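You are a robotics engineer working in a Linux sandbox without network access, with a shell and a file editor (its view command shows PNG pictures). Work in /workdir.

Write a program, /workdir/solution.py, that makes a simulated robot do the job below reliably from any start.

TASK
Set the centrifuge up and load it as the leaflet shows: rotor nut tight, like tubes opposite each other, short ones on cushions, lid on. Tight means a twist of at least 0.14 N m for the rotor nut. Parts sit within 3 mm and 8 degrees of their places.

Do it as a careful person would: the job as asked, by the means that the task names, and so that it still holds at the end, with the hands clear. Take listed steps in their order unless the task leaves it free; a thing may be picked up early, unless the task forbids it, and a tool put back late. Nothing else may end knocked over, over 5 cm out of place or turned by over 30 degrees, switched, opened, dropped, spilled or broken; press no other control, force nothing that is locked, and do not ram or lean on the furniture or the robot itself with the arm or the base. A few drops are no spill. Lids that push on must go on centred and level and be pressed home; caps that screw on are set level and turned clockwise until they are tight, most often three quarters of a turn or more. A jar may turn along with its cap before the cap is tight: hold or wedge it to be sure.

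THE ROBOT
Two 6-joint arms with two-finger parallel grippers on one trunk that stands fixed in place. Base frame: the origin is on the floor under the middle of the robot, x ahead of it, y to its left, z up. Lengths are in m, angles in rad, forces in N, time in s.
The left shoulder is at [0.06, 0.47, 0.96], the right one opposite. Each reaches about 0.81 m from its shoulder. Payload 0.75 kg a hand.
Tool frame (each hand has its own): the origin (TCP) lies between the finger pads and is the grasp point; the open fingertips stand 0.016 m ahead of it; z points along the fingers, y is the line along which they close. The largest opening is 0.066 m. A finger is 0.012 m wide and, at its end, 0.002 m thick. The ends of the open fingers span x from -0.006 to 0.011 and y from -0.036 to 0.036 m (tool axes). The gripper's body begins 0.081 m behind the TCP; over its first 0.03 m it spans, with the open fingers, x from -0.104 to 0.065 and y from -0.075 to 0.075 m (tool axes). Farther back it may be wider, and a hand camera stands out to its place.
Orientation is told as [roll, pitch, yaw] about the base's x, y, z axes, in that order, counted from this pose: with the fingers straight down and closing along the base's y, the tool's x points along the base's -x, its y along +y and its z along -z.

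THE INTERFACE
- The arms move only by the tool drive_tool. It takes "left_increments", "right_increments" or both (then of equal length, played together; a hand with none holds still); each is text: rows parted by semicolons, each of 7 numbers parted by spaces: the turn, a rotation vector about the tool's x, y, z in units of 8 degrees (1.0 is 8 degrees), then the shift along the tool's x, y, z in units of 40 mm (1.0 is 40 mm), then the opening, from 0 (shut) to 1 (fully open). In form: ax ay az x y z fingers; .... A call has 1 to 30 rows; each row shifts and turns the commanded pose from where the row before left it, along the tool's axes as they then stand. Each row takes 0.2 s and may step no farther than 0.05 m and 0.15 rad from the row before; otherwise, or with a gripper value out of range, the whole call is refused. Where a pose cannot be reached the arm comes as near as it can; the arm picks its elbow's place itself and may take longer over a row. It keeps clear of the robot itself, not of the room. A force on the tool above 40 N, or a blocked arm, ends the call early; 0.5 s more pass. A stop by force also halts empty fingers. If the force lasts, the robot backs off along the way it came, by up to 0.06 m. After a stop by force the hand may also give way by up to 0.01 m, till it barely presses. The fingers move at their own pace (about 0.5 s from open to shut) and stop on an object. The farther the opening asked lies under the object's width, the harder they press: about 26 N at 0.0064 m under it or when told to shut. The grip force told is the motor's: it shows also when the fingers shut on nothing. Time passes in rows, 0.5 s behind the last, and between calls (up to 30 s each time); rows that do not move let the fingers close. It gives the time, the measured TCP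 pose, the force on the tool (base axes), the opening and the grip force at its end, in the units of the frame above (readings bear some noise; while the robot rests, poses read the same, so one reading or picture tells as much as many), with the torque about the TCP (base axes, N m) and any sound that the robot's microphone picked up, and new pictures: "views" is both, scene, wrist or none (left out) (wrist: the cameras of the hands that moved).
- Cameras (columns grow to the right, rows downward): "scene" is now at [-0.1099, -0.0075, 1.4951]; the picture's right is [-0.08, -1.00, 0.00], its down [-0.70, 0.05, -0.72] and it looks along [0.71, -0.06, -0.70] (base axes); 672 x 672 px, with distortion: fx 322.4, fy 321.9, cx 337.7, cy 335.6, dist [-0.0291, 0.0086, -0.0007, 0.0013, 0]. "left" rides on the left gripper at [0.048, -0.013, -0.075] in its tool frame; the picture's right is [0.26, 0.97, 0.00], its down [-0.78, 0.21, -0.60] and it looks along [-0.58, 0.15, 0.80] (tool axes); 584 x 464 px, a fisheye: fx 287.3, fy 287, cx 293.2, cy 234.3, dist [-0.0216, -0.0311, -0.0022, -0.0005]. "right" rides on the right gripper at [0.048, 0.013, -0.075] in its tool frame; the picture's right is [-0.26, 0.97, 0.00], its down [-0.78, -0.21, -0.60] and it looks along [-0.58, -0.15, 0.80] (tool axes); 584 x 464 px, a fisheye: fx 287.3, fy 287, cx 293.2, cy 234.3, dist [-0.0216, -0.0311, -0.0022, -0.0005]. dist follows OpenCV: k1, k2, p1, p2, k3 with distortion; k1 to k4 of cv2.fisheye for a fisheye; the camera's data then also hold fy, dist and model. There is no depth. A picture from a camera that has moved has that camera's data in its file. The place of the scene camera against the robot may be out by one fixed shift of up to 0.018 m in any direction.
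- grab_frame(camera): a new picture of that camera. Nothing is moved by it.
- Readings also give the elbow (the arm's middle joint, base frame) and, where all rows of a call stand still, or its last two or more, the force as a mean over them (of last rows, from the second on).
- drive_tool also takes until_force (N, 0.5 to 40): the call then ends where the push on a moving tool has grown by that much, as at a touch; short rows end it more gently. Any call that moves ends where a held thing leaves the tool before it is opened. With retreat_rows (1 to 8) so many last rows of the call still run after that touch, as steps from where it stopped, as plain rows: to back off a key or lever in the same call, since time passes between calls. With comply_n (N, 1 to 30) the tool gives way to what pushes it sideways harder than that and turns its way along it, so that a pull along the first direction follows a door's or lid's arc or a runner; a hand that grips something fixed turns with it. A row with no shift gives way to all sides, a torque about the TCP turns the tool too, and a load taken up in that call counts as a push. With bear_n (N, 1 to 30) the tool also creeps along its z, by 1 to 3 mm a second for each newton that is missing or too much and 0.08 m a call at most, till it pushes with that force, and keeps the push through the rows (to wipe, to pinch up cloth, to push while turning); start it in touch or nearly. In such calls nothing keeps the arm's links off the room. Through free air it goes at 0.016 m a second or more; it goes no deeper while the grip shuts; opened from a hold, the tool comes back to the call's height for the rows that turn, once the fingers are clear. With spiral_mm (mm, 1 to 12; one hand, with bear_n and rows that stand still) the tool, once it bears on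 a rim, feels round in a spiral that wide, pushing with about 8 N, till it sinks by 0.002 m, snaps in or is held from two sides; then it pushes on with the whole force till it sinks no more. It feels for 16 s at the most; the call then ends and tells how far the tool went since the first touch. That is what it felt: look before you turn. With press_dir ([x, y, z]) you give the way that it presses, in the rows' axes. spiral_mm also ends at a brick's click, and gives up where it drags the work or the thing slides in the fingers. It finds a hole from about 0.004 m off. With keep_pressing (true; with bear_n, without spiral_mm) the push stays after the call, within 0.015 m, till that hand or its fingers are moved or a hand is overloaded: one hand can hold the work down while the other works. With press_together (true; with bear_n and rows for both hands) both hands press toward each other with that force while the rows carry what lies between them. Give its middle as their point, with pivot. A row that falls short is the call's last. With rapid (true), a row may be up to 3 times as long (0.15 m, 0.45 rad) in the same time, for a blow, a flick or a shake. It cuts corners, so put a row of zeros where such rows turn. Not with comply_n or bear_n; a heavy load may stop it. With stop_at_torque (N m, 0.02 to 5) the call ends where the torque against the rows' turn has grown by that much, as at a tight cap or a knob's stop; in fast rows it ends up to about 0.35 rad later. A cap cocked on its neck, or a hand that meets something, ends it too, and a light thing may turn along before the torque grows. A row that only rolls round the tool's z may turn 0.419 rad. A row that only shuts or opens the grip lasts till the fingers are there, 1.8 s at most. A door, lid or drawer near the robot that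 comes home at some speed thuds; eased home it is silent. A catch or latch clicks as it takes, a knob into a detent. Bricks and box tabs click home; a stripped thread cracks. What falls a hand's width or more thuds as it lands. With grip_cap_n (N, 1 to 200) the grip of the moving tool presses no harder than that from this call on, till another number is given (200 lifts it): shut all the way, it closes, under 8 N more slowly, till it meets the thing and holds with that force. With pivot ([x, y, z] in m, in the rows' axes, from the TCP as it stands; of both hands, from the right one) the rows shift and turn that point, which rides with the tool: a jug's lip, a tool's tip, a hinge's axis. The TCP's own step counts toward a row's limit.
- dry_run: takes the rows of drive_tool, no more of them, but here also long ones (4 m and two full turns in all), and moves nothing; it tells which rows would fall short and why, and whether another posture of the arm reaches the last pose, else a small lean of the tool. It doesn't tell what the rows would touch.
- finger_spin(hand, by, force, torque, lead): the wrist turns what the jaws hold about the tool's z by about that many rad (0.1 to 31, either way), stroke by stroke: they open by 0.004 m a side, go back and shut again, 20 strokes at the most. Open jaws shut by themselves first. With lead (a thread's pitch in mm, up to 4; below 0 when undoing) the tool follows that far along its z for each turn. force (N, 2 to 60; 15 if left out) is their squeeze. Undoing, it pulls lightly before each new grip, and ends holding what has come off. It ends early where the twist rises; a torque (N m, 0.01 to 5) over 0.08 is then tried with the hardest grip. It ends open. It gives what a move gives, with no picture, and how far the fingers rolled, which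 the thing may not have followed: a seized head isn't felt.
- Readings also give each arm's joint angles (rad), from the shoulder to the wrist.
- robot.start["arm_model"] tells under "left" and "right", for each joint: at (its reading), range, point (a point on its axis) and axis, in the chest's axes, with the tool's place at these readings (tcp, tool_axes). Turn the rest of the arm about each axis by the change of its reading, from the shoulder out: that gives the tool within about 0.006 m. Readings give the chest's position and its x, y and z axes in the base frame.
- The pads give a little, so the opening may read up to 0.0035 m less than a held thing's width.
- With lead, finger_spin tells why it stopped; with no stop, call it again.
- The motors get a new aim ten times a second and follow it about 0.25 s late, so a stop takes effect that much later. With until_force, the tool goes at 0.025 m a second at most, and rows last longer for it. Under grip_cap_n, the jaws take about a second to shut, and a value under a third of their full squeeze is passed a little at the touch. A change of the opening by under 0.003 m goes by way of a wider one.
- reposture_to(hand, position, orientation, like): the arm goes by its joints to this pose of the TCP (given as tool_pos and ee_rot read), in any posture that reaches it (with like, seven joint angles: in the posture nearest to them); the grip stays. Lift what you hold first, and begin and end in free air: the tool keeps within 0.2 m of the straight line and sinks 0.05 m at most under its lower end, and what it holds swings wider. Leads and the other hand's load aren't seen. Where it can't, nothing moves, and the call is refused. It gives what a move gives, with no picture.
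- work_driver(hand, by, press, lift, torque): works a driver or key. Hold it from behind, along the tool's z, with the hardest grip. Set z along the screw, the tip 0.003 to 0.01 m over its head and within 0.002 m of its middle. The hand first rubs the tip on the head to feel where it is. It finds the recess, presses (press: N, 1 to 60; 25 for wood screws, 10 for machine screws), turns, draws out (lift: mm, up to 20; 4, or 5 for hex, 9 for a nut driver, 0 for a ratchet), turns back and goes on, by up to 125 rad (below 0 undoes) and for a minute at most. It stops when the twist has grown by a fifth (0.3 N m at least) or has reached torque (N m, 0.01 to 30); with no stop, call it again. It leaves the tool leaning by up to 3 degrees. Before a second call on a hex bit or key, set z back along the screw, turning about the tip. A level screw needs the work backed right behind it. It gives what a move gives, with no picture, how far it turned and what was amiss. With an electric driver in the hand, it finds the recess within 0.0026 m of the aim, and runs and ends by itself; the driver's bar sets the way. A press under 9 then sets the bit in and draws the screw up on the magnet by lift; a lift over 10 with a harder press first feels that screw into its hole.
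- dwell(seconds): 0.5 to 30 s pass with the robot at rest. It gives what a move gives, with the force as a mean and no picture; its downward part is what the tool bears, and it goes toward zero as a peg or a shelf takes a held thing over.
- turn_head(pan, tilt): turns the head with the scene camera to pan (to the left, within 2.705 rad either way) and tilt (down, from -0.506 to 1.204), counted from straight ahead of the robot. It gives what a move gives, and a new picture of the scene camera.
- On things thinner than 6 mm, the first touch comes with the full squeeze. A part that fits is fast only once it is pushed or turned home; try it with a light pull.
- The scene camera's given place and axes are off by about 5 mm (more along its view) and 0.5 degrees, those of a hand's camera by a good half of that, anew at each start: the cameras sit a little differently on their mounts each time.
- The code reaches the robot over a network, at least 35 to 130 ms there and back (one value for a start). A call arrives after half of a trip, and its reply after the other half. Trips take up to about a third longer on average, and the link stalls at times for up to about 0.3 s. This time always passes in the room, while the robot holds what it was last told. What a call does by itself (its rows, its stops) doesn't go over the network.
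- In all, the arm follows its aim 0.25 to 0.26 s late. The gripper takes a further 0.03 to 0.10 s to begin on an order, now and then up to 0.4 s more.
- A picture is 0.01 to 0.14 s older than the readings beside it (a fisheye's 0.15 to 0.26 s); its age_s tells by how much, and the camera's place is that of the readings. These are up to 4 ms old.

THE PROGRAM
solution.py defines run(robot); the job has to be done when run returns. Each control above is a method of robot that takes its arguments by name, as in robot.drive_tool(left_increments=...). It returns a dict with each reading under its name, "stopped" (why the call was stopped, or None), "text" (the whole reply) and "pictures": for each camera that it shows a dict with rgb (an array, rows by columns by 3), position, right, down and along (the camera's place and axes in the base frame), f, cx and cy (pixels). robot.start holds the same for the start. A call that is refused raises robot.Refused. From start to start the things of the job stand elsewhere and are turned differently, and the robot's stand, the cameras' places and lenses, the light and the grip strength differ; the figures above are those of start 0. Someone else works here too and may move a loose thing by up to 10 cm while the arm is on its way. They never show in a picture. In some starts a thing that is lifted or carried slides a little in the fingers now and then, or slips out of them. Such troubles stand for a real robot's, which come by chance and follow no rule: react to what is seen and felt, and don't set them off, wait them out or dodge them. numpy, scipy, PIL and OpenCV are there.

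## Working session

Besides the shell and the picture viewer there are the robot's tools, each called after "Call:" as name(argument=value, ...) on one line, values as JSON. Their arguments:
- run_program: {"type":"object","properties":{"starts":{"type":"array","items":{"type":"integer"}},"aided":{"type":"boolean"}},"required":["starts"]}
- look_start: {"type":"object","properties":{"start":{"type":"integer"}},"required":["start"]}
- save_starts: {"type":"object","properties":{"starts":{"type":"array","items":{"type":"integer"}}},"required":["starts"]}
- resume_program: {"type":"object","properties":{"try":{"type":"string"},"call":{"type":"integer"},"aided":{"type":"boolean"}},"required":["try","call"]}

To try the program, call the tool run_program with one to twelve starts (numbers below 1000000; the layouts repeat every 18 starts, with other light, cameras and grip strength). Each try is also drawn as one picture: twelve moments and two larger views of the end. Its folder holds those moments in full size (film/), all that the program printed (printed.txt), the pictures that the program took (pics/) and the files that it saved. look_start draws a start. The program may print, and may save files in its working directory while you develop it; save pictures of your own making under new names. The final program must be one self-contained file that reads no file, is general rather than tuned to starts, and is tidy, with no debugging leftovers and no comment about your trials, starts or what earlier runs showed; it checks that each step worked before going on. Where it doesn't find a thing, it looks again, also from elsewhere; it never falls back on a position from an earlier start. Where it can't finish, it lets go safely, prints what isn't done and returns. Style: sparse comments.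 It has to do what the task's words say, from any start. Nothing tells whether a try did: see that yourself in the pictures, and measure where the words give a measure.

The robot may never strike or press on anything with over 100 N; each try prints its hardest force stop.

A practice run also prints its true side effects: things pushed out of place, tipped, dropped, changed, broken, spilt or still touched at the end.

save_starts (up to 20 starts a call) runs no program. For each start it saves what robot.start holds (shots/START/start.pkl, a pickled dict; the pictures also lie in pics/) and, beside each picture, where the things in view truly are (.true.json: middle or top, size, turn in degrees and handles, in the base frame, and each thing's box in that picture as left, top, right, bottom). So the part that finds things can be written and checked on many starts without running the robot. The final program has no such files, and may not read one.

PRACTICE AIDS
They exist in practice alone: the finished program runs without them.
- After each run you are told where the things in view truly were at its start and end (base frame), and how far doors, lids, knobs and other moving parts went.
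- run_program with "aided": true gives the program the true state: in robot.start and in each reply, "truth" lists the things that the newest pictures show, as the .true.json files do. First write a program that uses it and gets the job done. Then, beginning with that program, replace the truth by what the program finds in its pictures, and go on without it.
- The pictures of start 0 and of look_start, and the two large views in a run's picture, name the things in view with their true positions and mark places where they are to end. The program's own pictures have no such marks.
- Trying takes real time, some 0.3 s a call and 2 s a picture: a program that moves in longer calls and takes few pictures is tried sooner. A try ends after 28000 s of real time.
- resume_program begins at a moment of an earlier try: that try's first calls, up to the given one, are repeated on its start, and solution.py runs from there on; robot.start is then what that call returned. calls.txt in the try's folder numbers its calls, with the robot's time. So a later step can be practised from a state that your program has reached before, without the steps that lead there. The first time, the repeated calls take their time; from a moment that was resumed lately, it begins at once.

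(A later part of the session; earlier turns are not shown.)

```bash
cd /workdir; cat src/p7_see.py
```

```text
# ---------------------------------------------------------------- moving about and looking

def neutral(view, machine):
    """The camera's colour cast, from the grey bowl."""
    colour = np.median(view.at(view.rgb, view.project(carry(machine, hoop(0.06, BOWL_FLOOR, 60, ANY)[:, :3]))), 0)
    return colour / colour.mean()


def spot_machine(view, near, reach, swing):
    """The centrifuge's pose by its recess and its label, searched for round a pose."""
    shifts = grid(0, 0, 0, *(steps(r, 5 * MM if r > 0.15 else 4 * MM) for r in reach), 0)
    T = search([view], lambda eye: hoop(RECESS, DECK, 60, DARK), near, shifts)
    return search([view], label_outline, T, grid(0, 0, steps(swing, 0.03), 0, 0, 0))


class Station:
    def __init__(self, robot):
        self.robot, self.bench = robot, Bench()
        self.planner, self.arms = Planner(self.bench), [Arm(robot, side) for side in SHOULDER]
        self.arms[0].twin, self.arms[1].twin = self.arms[::-1]
        self.scene_white, self.scene_fix, self.watcher = 1.0, np.eye(4), None

    def home(self, arm):
        return arm.joints(move(SHOULDER[arm.side] + [0.22, 0, 0.09]) @ aim(0, 0))

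    def nearest(self, point):
        return min(self.arms, key=lambda arm: norm(point - SHOULDER[arm.side]))

    def travel(self, arm, goal, opening=None):
        twin = arm.twin
        for _ in range(2):
            path = self.planner.way(arm, np.clip(goal, LOW, HIGH))
            if self.planner.apart(arm, path[::2], twin, twin.q).min() < 0.04:
                twin.follow(self.planner.way(twin, self.home(twin)))
                self.watcher = None
            if opening is not None:
                arm.grip = opening / STROKE
            if not arm.follow(path, 0.7 if arm.held else 1.1):
                return
            self.lift(arm)
        raise Trouble('the %s arm was stopped on its way' % arm.side)

    def lift(self, arm, first_step=0.01 * UP):
        T = move(first_step) @ arm.pose()
        lowest = carry(T @ arm.hold, np.vstack(arm.held.kind.hulls))[:, 2].min() if arm.held else T[2, 3] - 0.03
        arm.glide(T, move(0, 0, max(0.005, CARRY_HEIGHT - lowest)) @ T)

    def park(self, arm):
        if abs(arm.q - self.home(arm)).max() > 0.1:
            self.travel(arm, self.home(arm))

    def overview(self):
        view = View(self.robot.grab_frame(camera='scene')['pictures']['scene'], self.scene_white)
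        view.T = self.scene_fix @ view.T
        return view.without([hull for arm in self.arms for hull in arm.hulls()])

    def wake(self):
        for arm in self.arms:
            arm.reposture(self.home(arm))
            arm.find_mount()

    def find_machine(self):
        for pan, tilt in ((0, 0.85), (0.3, 0.8), (-0.3, 0.8)):
            picture = self.robot.turn_head(pan=pan, tilt=tilt)['pictures']['scene']
            view = View(picture)
            T = spot_machine(view, move(0.45, 0, TABLE), (0.2, 0.4), np.pi)
            T, matched = fit([view], machine_outline, T, spread([0, 0, 5], [20, 20, 0]), spans=(4, 3, 2, 2))
            if matched > 0.6:
                self.bench.machine.T, self.scene_white = T, neutral(view, T)
                return View(picture, self.scene_white)
        raise Trouble('the centrifuge was not found')

    def find_furniture(self, view):
        bench, y = self.bench, self.bench.machine.T[1, 3]
        shifts = steps(0.08, 8 * MM), steps(0.13, 8 * MM), 0
        bench.leaflet = search([view], leaflet_outline, move(0.77, y, TABLE), grid(0, 0, steps(0.28, 0.04), *shifts))
        turns = np.concatenate([steps(0.2, 0.04), steps(0.2, 0.04) + np.pi])
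        bench.trays = [search([view], tray_outline, move(0.45, y + side, TABLE), grid(0, 0, turns, *shifts))
                       for side in (0.33, -0.33)]

    def calibrate(self):
        """Fits the arms' errors and the centrifuge's place to all sightings of it."""
        machine = self.bench.machine

        def residuals(x):
            M, found = move(x[0], x[1], TABLE) @ rz(x[2]), [(x[:2] - pos(machine.T)[:2]) / 0.02]
            for arm, errors in zip(self.arms, x[3:].reshape(2, -1)):
                found.append(errors / ERROR_SPREAD)
                if arm.sightings:
                    q, camera = map(np.array, zip(*arm.sightings))
                    miss = untwist(inv(M @ camera) @ true_pose(arm.side, q, errors) @ arm.mount)
                    found.append((miss / spread(0.25, 1)).ravel())
            return np.concatenate(found)

        x = np.concatenate([pos(machine.T)[:2], [heading(machine.T)], *(arm.errors for arm in self.arms)])
        x = least_squares(residuals, x, loss='soft_l1', f_scale=2, x_scale=0.01, max_nfev=12).x
        machine.T = move(x[0], x[1], TABLE) @ rz(x[2])
        for arm, errors in zip(self.arms, x[3:].reshape(2, -1)):
            arm.errors = errors

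    def get_bearings(self, arm):
        """Looks at the centrifuge from postures far apart, to learn what the arm's readings miss."""
        views, visited, machine = [], [], self.bench.machine
        for _ in range(10):
            q, steep = self.planner.viewpoints(arm, pos(machine.T) + 0.08 * UP, 0.24 if arm.sightings else 0.31)
            novelty = cdist(q * [3, 3, 2, 1, 1.5, 0.6], np.array(visited) * [3, 3, 2, 1, 1.5, 0.6]).min(1) if visited else -strain(q)
            visited.append(q[np.argmax(novelty - 0.4 * strain(q) - 0.05 * abs(q - arm.q).sum(1) + np.minimum(steep, 0.75) * 4)])
            self.travel(arm, visited[-1])
            view, reach = arm.look(), 0.17 if len(arm.sightings) < 2 else 0.05
            turns = steps(reach, 0.014)
            T = search([view], machine_outline, machine.T, grid(turns, turns, steps(0.7 * reach, 0.03), 0, 0, steps(reach / 8, 0.02)), view.T)
            T, matched = fit([view], machine_outline, T, spread(4, 20), view.T, (12, 8, 6, 4, 3, 2, 2), machine.T)
            note('bearing', arm.side, round(matched, 2), len(view.outline(machine_outline, T)), six(inv(view.T) @ T @ inv(machine.T) @ view.T))  #D
            if matched > 0.85 and len(view.outline(machine_outline, T)) > 120:
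                if not arm.sightings:
                    arm.white = neutral(view, T)
                else:
                    views.append((view, inv(T) @ view.T))
                arm.sightings.append((arm.q, inv(T) @ view.T))
                self.calibrate()
            if len(arm.sightings) >= 6:
                return views
        raise Trouble('the %s hand camera could not make out the centrifuge' % arm.side)

    def look_at(self, arm, target, distance, shun=()):
        q, steep = self.planner.viewpoints(arm, target, distance)
        if not len(q):
            return []
        cost = 4 * (1 - steep) + 0.3 * strain(q) + 0.1 * abs(q - arm.q).sum(1)
        for view in shun:
            cost += 2 * np.exp(-(norm(pos(arm.pose(q) @ arm.mount) - pos(view.T)) / 0.1) ** 2)
        arm.fix = np.eye(4)
        self.travel(arm, q[cost.argmin()], None if arm.held else STROKE)
        return [arm.look()]

    def sweep(self, arm, shun=()):
        y, places = self.bench.machine.T[1, 3], ((0.64, 0.08), (0.65, 0.28), (0.62, 0.48), (0.38, 0.48), (0.38, 0.27))
        return [view for x, side in places
                for view in self.look_at(arm, np.array([x, y - MIRROR[arm.side] * side, TABLE]), 0.32, shun)]

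    def survey(self):
        self.wake()
        scene = self.find_machine()
        self.find_furniture(scene)
        told, views, sightings = self.bench.machine.T, [], []
        for arm in self.arms:
            sightings += self.get_bearings(arm)
            self.park(self.arms[0])
        self.scene_fix = self.bench.machine.T @ inv(told)
        scene.T, self.bench.leaflet = self.scene_fix @ scene.T, self.scene_fix @ self.bench.leaflet
        for view, camera in sightings:
            view.T = self.bench.machine.T @ camera
        for arm in self.arms[::-1]:
            views += self.sweep(arm)
            self.park(arm)
        for i, tray in enumerate(self.scene_fix @ np.array(self.bench.trays)):
            near = [view for view in views if norm(pos(view.T) - pos(tray)) < 0.42]
            self.bench.trays[i] = fit(near, tray_outline, tray, spread([0, 0, 3], [10, 10, 0]), spans=(10, 7, 5, 3))[0]
        for kind in KINDS:
            self.bench.find([scene, *views, *(view for view, _ in sightings)], kind, 0.6)
        note('machine', six(self.bench.machine.T), [(e.errors[18:] / MM).round(1) for e in self.arms])  #D

    def spot_tray(self, view, i, reach):
        """Finds a tray anew in a picture of its cups. Returns the share of its outline that was matched."""
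        bench, shifts = self.bench, steps(reach, 4 * MM)
        view = view.without([hull for p in bench.parts if p.tray is None for hull in p.hulls()])
        cups = bench.trays[i] @ move(pos(HOLDERS).mean(0))
        T = search([view], tray_outline, bench.trays[i], grid(0, 0, steps(8 * reach, 0.03), shifts, shifts, 0), cups)
        T, matched = fit([view], tray_outline, T, spread([0.3, 0.3, 2], [4, 4, 1]), cups, (9, 6, 4, 3))
        note('  tray %.2f' % matched, six(inv(bench.trays[i]) @ T), six(T))  #D
        show('tray', view, tray_outline, T)  #D
        if matched > 0.4:
            bench.trays[i] = T
        return matched

    def peer(self, i):
        """Looks down into a tray's cups: one that hides a cushion is much darker than the empty ones."""
        bench = self.bench
        free = [all(norm(pos(p.T) - cup) > 0.015 for p in bench.parts) for cup in pos(bench.trays[i] @ HOLDERS)]
        target = pos(bench.trays[i] @ HOLDERS).mean(0) + HOLDER_TOP * UP
        views = self.look_at(self.nearest(target), target, 0.25) if sum(free) > 3 else []
        for view in views:
            if self.spot_tray(view, i, 0.024) > 0.4:
                cups = bench.trays[i] @ HOLDERS[free] @ move(TRAY_FLOOR * UP)
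                tops = view.project(carry(cups, hoop(0.004, CUSHION.length, 12, ANY)[:, :3]))
                grey = np.where(view.at(view.blind, tops).any(1), np.inf, view.at(view.rgb, tops).mean((1, 2)))
                note('  cups', grey)  #D
                if grey.min() < 0.64 * np.median(grey) < np.inf:
                    bench.parts.append(Part(CUSHION, cups[grey.argmin()], i))
        return views

    def hunt(self, kind):
        """Looks for missing parts, first round where one was last, then all over the table."""
        bench, views = self.bench, []

        def searches():
            for last in [p.middle() for p in bench.missed if p.kind is kind][-1:] * 3:
                yield self.look_at(self.nearest(last), np.array([*last[:2], bench.floor(last)]), 0.3, views)
            for _ in range(2):
                for arm in self.arms:
                    yield self.sweep(arm, views) + self.look_at(arm, pos(bench.machine.T) + BOWL_FLOOR * UP, 0.3, views)
                    self.park(arm)
                    yield [self.overview()]
                for i in range(len(bench.trays) if kind is CUSHION else 0):
                    yield self.peer(i)
                bench.missed = []

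        search_on = searches()
        while bench.lacks(kind):
            new = next(search_on, None)
            if new is None:
                raise Missing('the %s was not found' % kind.name)
            views += new
            if bench.lacks(kind):
                bench.find(views, kind, 0.5)

    def notice(self, view, wanted):
        """Brings the other loose parts up to date with a picture."""
        bench = self.bench
        for i, tray in enumerate(bench.trays):
            if wanted.kind.radius < 0.02 and norm(pos(tray @ HOLDERS) - wanted.middle()).min() < 0.1:
                T, matched = fit([view.without([h for p in bench.parts for h in p.hulls()])], tray_outline, tray,
                                 spread([0, 0, 1], [4, 4, 0]), move(wanted.middle()), (9, 6, 4, 3))
                note('  tray %.2f' % matched, six(inv(tray) @ T))  #D
                show('tray', view, tray_outline, T)  #D
                bench.trays[i] = T if matched > 0.4 else tray
        for part in [p for p in bench.parts if not p.seated and p is not wanted]:
            if norm(part.middle() - pos(view.T)) > 0.3 or not bench.in_sight(view, part):
                continue
            patch = view.project(carry(part.T, part.kind.patch))
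            if likeness(view, part.kind, part.T)[0] > 0.2 and part.kind.radius < 0.05:
                bench.refine([view], part, 3 * MM)
            elif not view.at(view.blind, patch).any():
                if view.at(view.mask(part.kind.hue, SHADES[-1]), 0.7 * patch + 0.3 * patch.mean(0)).mean() < 0.1:
                    note('gone', part.kind.name, six(part.T))  #D
                    bench.forget(part)
        for kind in KINDS:
            if bench.lacks(kind):
                bench.find([view], kind, 0.5)

    def uncluttered(self, view):
        things = [p for p in self.bench.parts if p.kind not in (ROTOR, LID) and self.bench.aboard(p) or p.kind is ROTOR and not p.seated]
        return view.without([hull for p in things for hull in p.hulls()] + view.arm.twin.hulls())

    def anchor(self, view, shape):
        """Corrects a hand's pose by where its camera sees the centrifuge."""
        arm, M, clear = view.arm, self.bench.machine.T, self.uncluttered(view)
        T, matched = fit([clear], shape, M, spread(0.7, 3), view.T, (9, 6, 4, 3, 2, 2))
        if matched < 0.7:
            turns = steps(0.045, 0.015)
            T = search([clear], shape, M, grid(turns, turns, turns[1::2], 0, 0, steps(0.008, 0.008)), view.T)
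            T, matched = fit([clear], shape, T, spread(1, 4), view.T, prior=M)
        note('  anchor', shape.__name__[:4], arm.side, round(matched, 2), len(clear.outline(shape, T)), six(inv(view.T) @ T @ inv(M) @ view.T))  #D
        if shape.__name__ == 'landmark': show('anchor', clear, shape, T)  #D
        if matched < 0.55 or len(clear.outline(shape, T)) < 40:
            return False
        arm.correct(M @ inv(T))
        view.T = M @ inv(T) @ view.T
        return True

    def track(self, rotor, views):
        """Finds how the rotor is turned on its spindle."""
        bench, shifts = self.bench, steps(2 * MM, 2 * MM)
        for view in views:
            self.anchor(view, bench.casing)
        clear = [self.uncluttered(view) for view in views]
        T = search(clear, bench.rotor_showing, rotor.T, grid(0, 0, steps(30 * DEG, DEG), shifts, shifts, 0), sigma=spread(6, 2))
        T, matched = fit(clear, bench.rotor_showing, T, spread([0.5, 0.5, 5], 1.5), spans=(4, 3, 2, 2))
        note('  track %.2f' % matched, [len(v.outline(bench.rotor_showing, T)) for v in clear], six(inv(rotor.T) @ T), '%.1f' % (bench.rotor_turn() / DEG))  #D
        bench.turn_rotor(heading(inv(rotor.T) @ T) if matched > 0.4 else 0)

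    def relocate(self, arm, near):
        """Finds the centrifuge anew once it has moved, and takes along what is in it."""
        bench, views = self.bench, []
        for reach in (0.03, 0.11, 0.11):
            views += self.look_at(arm, pos(near) + 0.08 * UP, 0.26 + reach / 2, views)
            for view in views[-1:]:
                view = view.without(arm.twin.hulls() + (arm.twin.held.hulls() if arm.twin.held else []))
                T = spot_machine(view, near, (reach, reach), 0.6)
                T, matched = fit([view], bench.casing, T, spread([1, 1, 5], [10, 10, 3]), spans=(9, 6, 4, 3, 2, 2))
                note('relocate', round(matched, 2), six(inv(bench.machine.T) @ T))  #D
                if matched > 0.6:
                    shift = level(T) @ inv(bench.machine.T)
                    for part in [p for p in bench.parts if bench.aboard(p) and p is not arm.twin.held] + [bench.machine]:
                        part.T = shift @ part.T
                    return
        raise Trouble('the centrifuge was lost from sight')

    def watch(self, arm, busy):
        """Brings an idle arm to where its camera sees the other hand's work from the side, clear of its postures."""
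        target, across = pos(self.bench.machine.T) + DECK * UP, arm.twin.pose(busy[-1])[:3, 1]
        q, steep = map(np.concatenate, zip(*(self.planner.viewpoints(arm, target, d) for d in (0.27, 0.32, 0.38, 0.45))))
        line_of_sight = target - pos(arm.pose(q) @ arm.mount)
        cost = (6 * abs(steep - 0.7) + 0.3 * strain(q) + 0.15 * abs(q - arm.q).sum(1) + 15 * norm(line_of_sight)
                + 8 * norm(pos(arm.pose(q)) - SHOULDER[arm.side]) - 3 * np.minimum(abs(unit(line_of_sight) @ across), 0.5))
        q = q[np.argsort(cost)]
        busy = np.vstack([busy, self.planner.way(arm.twin, busy[0])[::3]])
        for goal in (goal for goal in q if self.planner.apart(arm, goal, arm.twin, busy)[0] > 0.055):
            if abs(goal - arm.q).max() > 0.15 or self.watcher is not arm:
                arm.fix = np.eye(4)
                self.travel(arm, goal, STROKE)
            self.watcher = arm
            return
        note('no watcher')  #D
        self.watcher = None
        self.park(arm)

    def sight(self, arm, own=None):
        """Pictures of the bowl from a working hand and from the watching one, each set right by the centrifuge."""
        views = [own or arm.look()] + ([arm.twin.look()] if self.watcher is arm.twin else [])
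        for rotor in self.bench.all(ROTOR, True):
            self.track(rotor, views)
        return [view if view.arm is arm else view.without(arm.hulls()) for view in views if self.anchor(view, self.bench.landmark)]
```

```bash
cd /workdir; cat src/p8_job.py
```

```text
# ---------------------------------------------------------------- picking and placing

def gripped(kind, hold):
    """A part's pose in the hand once the pads have squared it between them."""
    point, direction = carry(hold, [0, 0, kind.grip_height]) * [1, 0, 1], unit(axis(hold) * [1, 0, 1])
    T = twist([*np.cross(axis(hold), direction), 0, 0, 0]) @ hold
    return move(point - carry(T, [0, 0, kind.grip_height])) @ T


class Handler(Station):
    def miss(self, part, grip, why):
        self.bench.forget(part)
        self.planner.failed.append(grip)
        raise Trouble(why % part.kind.name)

    def approach(self, arm, part, seat):
        """Brings the open hand over a part, and looks at it from there."""
        bench, kind = self.bench, part.kind
        arm.fix, self.watcher = np.eye(4), None if self.watcher is arm else self.watcher
        T = self.planner.grip(arm, part, seat)[1]
        for inertia in (0.15, 0.6, 3):
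            self.planner.failed.append(T)
            self.travel(arm, arm.joints(standoff(T)), kind.opening)
            self.planner.failed.pop()
            view, before = arm.look(), part.T
            self.notice(view, part)
            view = bench.unhidden(view, part)
            matched = bench.refine([view], part, 8 * MM)
            show('far', view, part.outline, part.T)  #D
            note('far', kind.name, arm.side, '%.2f' % matched, '%.2f' % likeness(view, kind, part.T)[0], len(view.outline(kind.outline, part.T)), six(part.T), ((pos(part.T) - pos(before)) / MM).round(1))  #D
            if matched < 0.35:
                part.T = before
                self.miss(part, T, 'the %s is not where it was')
            cost, T = self.planner.grip(arm, part, seat, inertia)
            note('  grip', round(cost, 1), six(inv(T) @ part.T), arm.joints(T).round(2))  #D
            if cost > HOPELESS:
                break
            if norm(untwist(inv(T) @ arm.pose())[:3]) < 0.6:
                return view, T
        raise Trouble('no grip was found on the %s' % kind.name)

    def pick(self, arm, part, seat):
        bench, kind = self.bench, part.kind
        far, T = self.approach(arm, part, seat)
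        arm.glide(move(0, 0, 0.065) @ T, move(0, 0, 0.028) @ T)
        near, before = bench.unhidden(arm.look(), part), part.T
        bench.refine([far, near], part, 0)
        part.T, matched = fit([near], part.outline, part.T, spread(0.5 * (kind not in TUBES), [3, 3, 0.5]), move(part.middle()), (3, 2, 2))
        show('near', near, part.outline, part.T)  #D
        note('  near %.2f' % matched, len(near.outline(kind.outline, part.T)), ((pos(part.T) - pos(before)) / MM).round(1), six(part.T))  #D
        if matched < 0.3:
            self.miss(part, T, 'the %s is not where it was')
        T = move(carry(part.T, [0, 0, kind.grip_height]) - carry(before, [0, 0, kind.grip_height])) @ T
        arm.settle(T, spread(1.5, [0.7, 1, 1]))
        arm.jaws(0)
        note('  shut %.1f' % (arm.opening / MM), six(inv(arm.pose() @ move(PAD)) @ T @ move(PAD)))  #D
        if not -6.5 * MM < arm.opening - 2 * kind.grip_radius < 4 * MM:
            self.miss(part, T, 'the fingers missed the %s')
        arm.held, arm.hold, arm.source = part, gripped(kind, inv(arm.pose()) @ part.T), pos(part.T)
        self.lift(arm, 0.03 * UP if part.lying() else (0.06 if bench.aboard(part) else 0.03) * axis(part.T))

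    def find_held(self, arm, views, seat):
        """The pose of the held part in pictures, also where it has slid or swung in the fingers."""
        part = arm.held
        shape, about, sigma = seat.showing(seat.offset(part)[2]), arm.pose() @ move(PAD), spread([1.5, 4, 1.5], [2, 1, 2])
        if part.kind.lies:
            T, lean = part.T, steps(0.05, 0.0125)
            for twists in (grid(0, steps(0.3, 0.025), 0, steps(7 * MM, MM), 0, steps(9 * MM, 1.5 * MM)),
                           grid(lean, 0, lean, 0, steps(MM, 0.5 * MM), 0),
                           grid(0, steps(0.15, 0.0125), 0, steps(3 * MM, 0.5 * MM), 0, steps(4 * MM, MM))):
                T = search(views, shape, T, twists, about, 1.2 * sigma)
            T, matched = fit(views, shape, T, 1.2 * sigma, about, (3, 2, 2, 2), part.T)
        else:
            T = search(views, shape, part.T, grid(0, 0, steps(0.3, 0.03), 0, 0, 0)) if part.kind is ROTOR else part.T
            T, matched = fit(views, shape, T, sigma, about, (8, 6, 4, 3, 2, 2))
            if matched < 0.75:
                slid = search(views, shape, T, grid(0, steps(0.35, 0.05), 0, steps(0.008, 0.002), 0, steps(0.01, 0.002)), about)
                slid, better = fit(views, shape, slid, sigma, about)
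                note('  slid %.2f %.2f' % (matched, better), six(inv(about) @ slid @ inv(T) @ about))  #D
                T = slid if better > matched + 0.08 else T
        for v in views: show('held', v, shape, T)  #D
        note('  held %.2f' % matched, [len(v.outline(shape, T)) for v in views], six(inv(about) @ T @ inv(part.T) @ about), 'to seat', six(inv(seat.pose()) @ T))  #D
        return T

    def measure(self, arm, seat, earlier=None):
        """Finds the held part against its seat. An earlier picture shows the same hold before another background."""
        part, own = arm.held, arm.look()
        views = [own] if isinstance(seat, Stopover) else self.sight(arm, own)
        if not views:
            return False
        arm.correct(np.eye(4))
        if earlier:
            earlier.T = own.T
        if earlier or not part.kind.lies:
            part.T = self.find_held(arm, (views if own in views else [own]) + ([earlier] if earlier else []), seat)
            arm.hold = inv(arm.pose()) @ part.T
        if own not in views:
            shape = seat.showing(seat.offset(part)[2])
            T, matched = fit(views, shape, part.T, spread(0.5, [3, 3, 2]), move(part.middle()), (8, 6, 4, 3, 2, 2))
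            for v in views: show('held', v, shape, T)  #D
            note('  watched %.2f' % matched, [len(v.outline(shape, T)) for v in views], six(inv(part.T) @ T), 'to seat', six(inv(seat.pose()) @ T))  #D
            arm.correct(T @ inv(part.T))
        if seat.host.kind is SLEEVE:
            clear, host = [view.without(part.hulls()) for view in views], seat.host
            T, matched = fit(clear, collar_outline, host.T, spread(0, [0.7, 0.7, 0.3]), spans=(4, 3, 2, 2))
            note('  host %.2f' % matched, six(inv(host.T) @ T))  #D
            show('host', clear[0], collar_outline, T)  #D
            host.T = T if matched > 0.55 else host.T
        return True

    def coax(self, arm, seat, spin):
        """Lifts, shifts and twists a part that has caught on a rim. Returns whether it came free."""
        caught = seat.offset(arm.held)[2]
        entered = caught < seat.sunk - 2.8 * MM and seat.sunk
        for k in range(6 if entered else 3):
            aside = (1.0 if entered else 1.5) * (1 + 0.1 * k) * MM * np.array([np.cos(2.4 * k), np.sin(2.4 * k)])
            hand = spin @ rz((-1) ** k * 0.17) @ inv(arm.hold)
            arm.nudge(seat.pose() @ move(*aside, caught + (2.5 if entered else 4) * MM) @ hand, 0)
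            note('    up', (seat.offset(arm.held) / MM).round(1), (aside / MM).round(1))  #D
            stopped = arm.nudge(seat.pose() @ move(*aside, caught - (5 if entered else 3.5) * MM) @ hand, 0)
            note('   coax', seat.kind.name[:3], k, 'V1', '%.1f' % ((caught - seat.rims[-1]) / MM), (seat.offset(arm.held) / MM - [0, 0, caught / MM]).round(1), (aside / MM).round(1), arm.force)  #D
            if stopped or seat.offset(arm.held)[2] < caught - 2.2 * MM:
                return not stopped
        return False

    def lower(self, arm, seat, spin):
        """Feeds the held part down its seat's axis in even steps. Returns whether it went all the way."""
        owed, free, patience, unloaded = 0.0, arm.bias, 2, arm.force[2]
        for _ in range(50):
            *off, height = seat.offset(arm.held)
            note('   lower', six(inv(seat.pose() @ spin) @ arm.held.T)[:2], (seat.offset(arm.held) / MM).round(1), arm.force, round(owed / MM))  #D
            free = arm.bias if owed < MM else free
            at_rim = height > seat.enough and any(-8 * MM < height - rim < 1.5 * MM for rim in seat.rims)
            landing = isinstance(seat, Stopover) and height < 3 * MM
            unloaded = unloaded if landing else arm.force[2]
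            if height < seat.release + MM or landing and (owed > 1.5 * MM or arm.force[2] > unloaded + 4):
                break
            if owed > (3.2 if at_rim else 6) * MM:
                arm.bias, owed, patience = free, 0.0, patience - 1
                if at_rim and patience >= 0 and self.coax(arm, seat, spin):
                    continue
                break
            to_rim = min((height - rim for rim in seat.rims if height > rim), default=None)
            if to_rim is None:
                step, off = 10 * MM if height < seat.rims[-1] - 6 * MM else 5 * MM, 0.5 * np.array(off)
            else:
                step, off = 5 * MM if to_rim < 4.5 * MM else (to_rim - 2.5 * MM) / np.ceil((to_rim - 2.5 * MM) / 0.007), (0, 0)
            step = min(3.5 * MM if landing else step, height - seat.release + MM)
            if arm.nudge(seat.pose() @ move(*off, height - step) @ spin @ inv(arm.hold)):
                break
            owed = max(0, owed + 0.7 * step - height + seat.offset(arm.held)[2])
        arm.bias = free
        return seat.offset(arm.held)[2] < seat.release + MM

    def poise(self, arm, seat):
        """Holds the part over its seat, measured. Returns its turn about the seat's axis."""
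        for _ in range(3):
            cost, spin = self.planner.spin(arm, seat)
            if cost > HOPELESS:
                break
            ready, home = (seat.pose(height) @ spin @ inv(arm.hold) for height in (seat.rims[0] + 0.022, seat.release))
            above = move(0, 0, max(0.02, CARRY_HEIGHT - carry(ready @ arm.hold, np.vstack(seat.kind.hulls))[:, 2].min())) @ ready
            note('place', seat.kind.name, round(cost, 1), arm.joints(ready).round(2))  #D
            if not isinstance(seat, Stopover):
                self.watch(arm.twin, arm.joints(np.array([above, ready, home])))
            self.travel(arm, arm.joints(above))
            earlier = arm.look() if seat.kind.lies else None
            arm.glide(ready)
            found = self.measure(arm, seat, earlier)
            if found and axis(arm.held.T) @ axis(seat.pose()) > np.cos(10 * DEG):
                return spin
            self.lift(arm)
            if not found:
                self.relocate(arm.twin, self.bench.machine.T)
        raise Trouble('the %s could not be held over its place' % seat.kind.name)

    def insert(self, arm, seat):
        for attempt in range(5):
            spin = self.poise(arm, seat)
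            if not (self.lower(arm, seat, spin) and seat.kind.lies or isinstance(seat, Stopover)):
                arm.slacken()
                self.measure(arm, seat)
            x, y, height = seat.offset(arm.held)
            if height < seat.enough and (np.hypot(x, y) < 4.5 * MM or isinstance(seat, Stopover)):
                return spin
            note('blocked', attempt)  #D
            self.lift(arm, max(seat.rims[0] + 0.012 - height, 0.008) * axis(seat.pose()))
        raise Trouble('the %s would not go in' % seat.kind.name)

    def turn_back(self, arm, seat, spin):
        """Steers the rotor by a part that is in it, if it has turned away."""
        bench, height = self.bench, seat.offset(arm.held)[2]
        if seat.sunk and seat.kind is not CUSHION and abs(bench.rotor_turn() - ROTOR_TURN) > 3 * DEG:
            note('turn back %.1f' % (bench.rotor_turn() / DEG))  #D
            for _ in range(2):
                bench.turn_rotor(np.clip(ROTOR_TURN - bench.rotor_turn(), -3 * DEG, 3 * DEG))
                arm.nudge(seat.pose(height) @ spin @ inv(arm.hold))

    def place(self, arm, seat):
        part, fell = arm.held, False
        try:
            self.turn_back(arm, seat, self.insert(arm, seat))
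        except Trouble as trouble:
            fell = arm.dropped() and seat.catches(part)
            if not fell:
                raise
            print(trouble)
            note('TROUBLE (over its seat)', trouble, seat.offset(part) / MM)  #D
        arm.slacken()
        part.T, arm.held = seat.pose(), None
        arm.jaws(2 * seat.kind.grip_radius + seat.gape)
        self.lift(arm, 0.02 * axis(seat.pose()))
        if not isinstance(seat, Stopover):
            self.inspect(arm, seat, part, fell)
            part.seated, seat.part = True, part

    def inspect(self, arm, seat, part, fell=False):
        """Makes sure that a part has stayed in its seat, or has fallen into it."""
        views, shape, kind = self.sight(arm), seat.showing(0), seat.kind
        part.T = seat.pose()
        if not views and (kind is CUSHION or not fell):
            return
        if kind is CUSHION:
            collar = views[0].project(carry(seat.host.T, hoop(0.0098, SLEEVE.length, 36, ANY)[:, :3]))
            note('  collar %.2f' % views[0].at(views[0].mask(None), collar).mean())  #D
            show('after', views[0], collar_outline, seat.host.T)  #D
            if views[0].at(views[0].mask(None), collar).mean() > 0.2:
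                part.T = seat.pose(seat.enough)
                raise Trouble('the cushion has not gone down its sleeve')
            return
        turns, heights = steps(0.52 * (fell and kind is ROTOR), 0.04), np.arange(-0.004, seat.enough + (0.03 if fell else 0.01), 0.002)
        T = search(views, shape, part.T, grid(0, 0, turns, 0, 0, heights))
        T, matched = fit(views, shape, T, spread(1, 1), move(part.middle()))
        x, y, z = carry(inv(part.T) @ T, [0, 0, kind.length]) - [0, 0, kind.length]
        for v in views: show('after', v, shape, T)  #D
        note('  after %.2f' % matched, [len(v.outline(shape, T)) for v in views], six(inv(seat.pose()) @ T), np.array([x, y, z]) / MM)  #D
        if matched < (0.45 if fell else 0.3):
            self.bench.forget(part)
            raise Trouble('the %s is not in its place' % kind.name)
        part.T = move(carry(T, [0, 0, kind.length]) - carry(part.T, [0, 0, kind.length])) @ part.T
        if np.hypot(x, y) > 4.5 * MM or z > (2.2 if kind is LID else 4) * MM or abs(heading(inv(part.T) @ T)) > 10 * DEG:
            part.T = T
            raise Trouble('the %s does not sit right' % kind.name)

    def lay_down(self, arm, point):
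        """Lets the held part go just over a free place, however it hangs in the fingers."""
        part, (turn, tilt) = arm.held, np.array(list(itertools.product(TURNS, steps(0.6, 0.3)))).T
        R = aim(turn, tilt)
        low = carry(R, np.vstack([carry(arm.hold, np.vstack(part.kind.hulls)), hand_points(arm.side, STROKE)]))[..., 2].min(1)
        middle = carry(R @ arm.hold, [[0, 0, part.kind.length / 2]])[:, 0]
        T = move(point - middle * [1, 1, 0] + (2 * MM - low)[:, None] * UP) @ R
        handy = axis(R @ arm.hold) @ unit((SHOULDER[arm.side] - point) * [1, 1, 0])
        T = T[self.planner.cost(arm, [T], arm.opening + GAPE, [part], 100 * (middle[:, 2] - low) - 2 * handy).argmin()]
        self.travel(arm, arm.joints(move(0, 0, 0.14) @ T))
        arm.glide(move(0, 0, 0.015) @ T)
        arm.settle(T, spread(3, 1.5), 0.006)
        arm.held = None
        self.bench.forget(part)
        arm.jaws(arm.opening + 2 * GAPE)
        self.lift(arm)

    def recover(self):
        """Gets the hands up and empty after something has gone wrong."""
        for arm in self.arms:
            if arm.dropped():
                self.bench.forget(arm.held)
                arm.held = None
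            if not arm.held and arm.pose()[2, 3] < CARRY_HEIGHT:
                arm.jaws(arm.opening + GAPE)
                self.lift(arm)
        for arm in (a for a in self.arms if a.held):
            self.lift(arm)
            arm.correct(inv(arm.fix))
            places = self.planner.stopovers(arm.held, False) or [Stopover(arm.held.kind, arm.source)]
            place = min(places, key=lambda place: min(self.planner.spin(arm, place)[0], HOPELESS) + norm(pos(place.pose()) - SHOULDER[arm.side]))
            try:
                self.place(arm, place)
            except Trouble:
                if not arm.held or arm.dropped():
                    raise
                self.lay_down(arm, pos(place.pose()))

    def bring(self, arm, part, seat):
        self.pick(arm, part, seat)
        if isinstance(seat, Bed):
            self.lay_down(arm, pos(seat.pose()))
        else:
            self.place(arm, seat)
        snapshot(self)  #D

    def persist(self, step, done, tries):
        """Repeats a step till a goal is reached, setting things right after each mishap."""
        mishap = None
        for _ in range(tries):
            try:
                self.recover()
                mishap = None
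                if done():
                    return
                step()
            except (Trouble, self.robot.Refused, ValueError) as trouble:
                print(trouble)
                note('TROUBLE', trouble if isinstance(trouble, Trouble) else __import__('traceback').format_exc())  #D
                mishap = trouble
        if mishap or not done():
            raise mishap or Trouble('too many tries')

    def clear_away(self, parts, deck=False):
        """Moves parts to handier places, and first what is in the way of that."""
        spots = [(part.kind, part.middle()) for part in parts]

        def left():
            for kind, _ in spots:
                self.hunt(kind)
            return [part for kind, spot in spots for part in self.bench.all(kind) if norm(part.middle() - spot) < 0.025]

        def step():
            options = [self.planner.relay(self.arms, part, deck=deck) for part in left()]
            if min(options, key=first)[0] > EASY + 3:
                options += [(cost + 3, *rest) for cost, *rest in (self.planner.clearing(self.arms, part) for part in left())]
            note('options', 'clear', [(round(o[0], 1), o[1] and o[1].side[0], o[2].kind.name, o[3] and pos(o[3].pose()).round(3).tolist()) for o in options])  #D
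            self.bring(*self.planner.choose(options))

        self.persist(step, lambda: not left(), 3 * len(spots) + 4)
```

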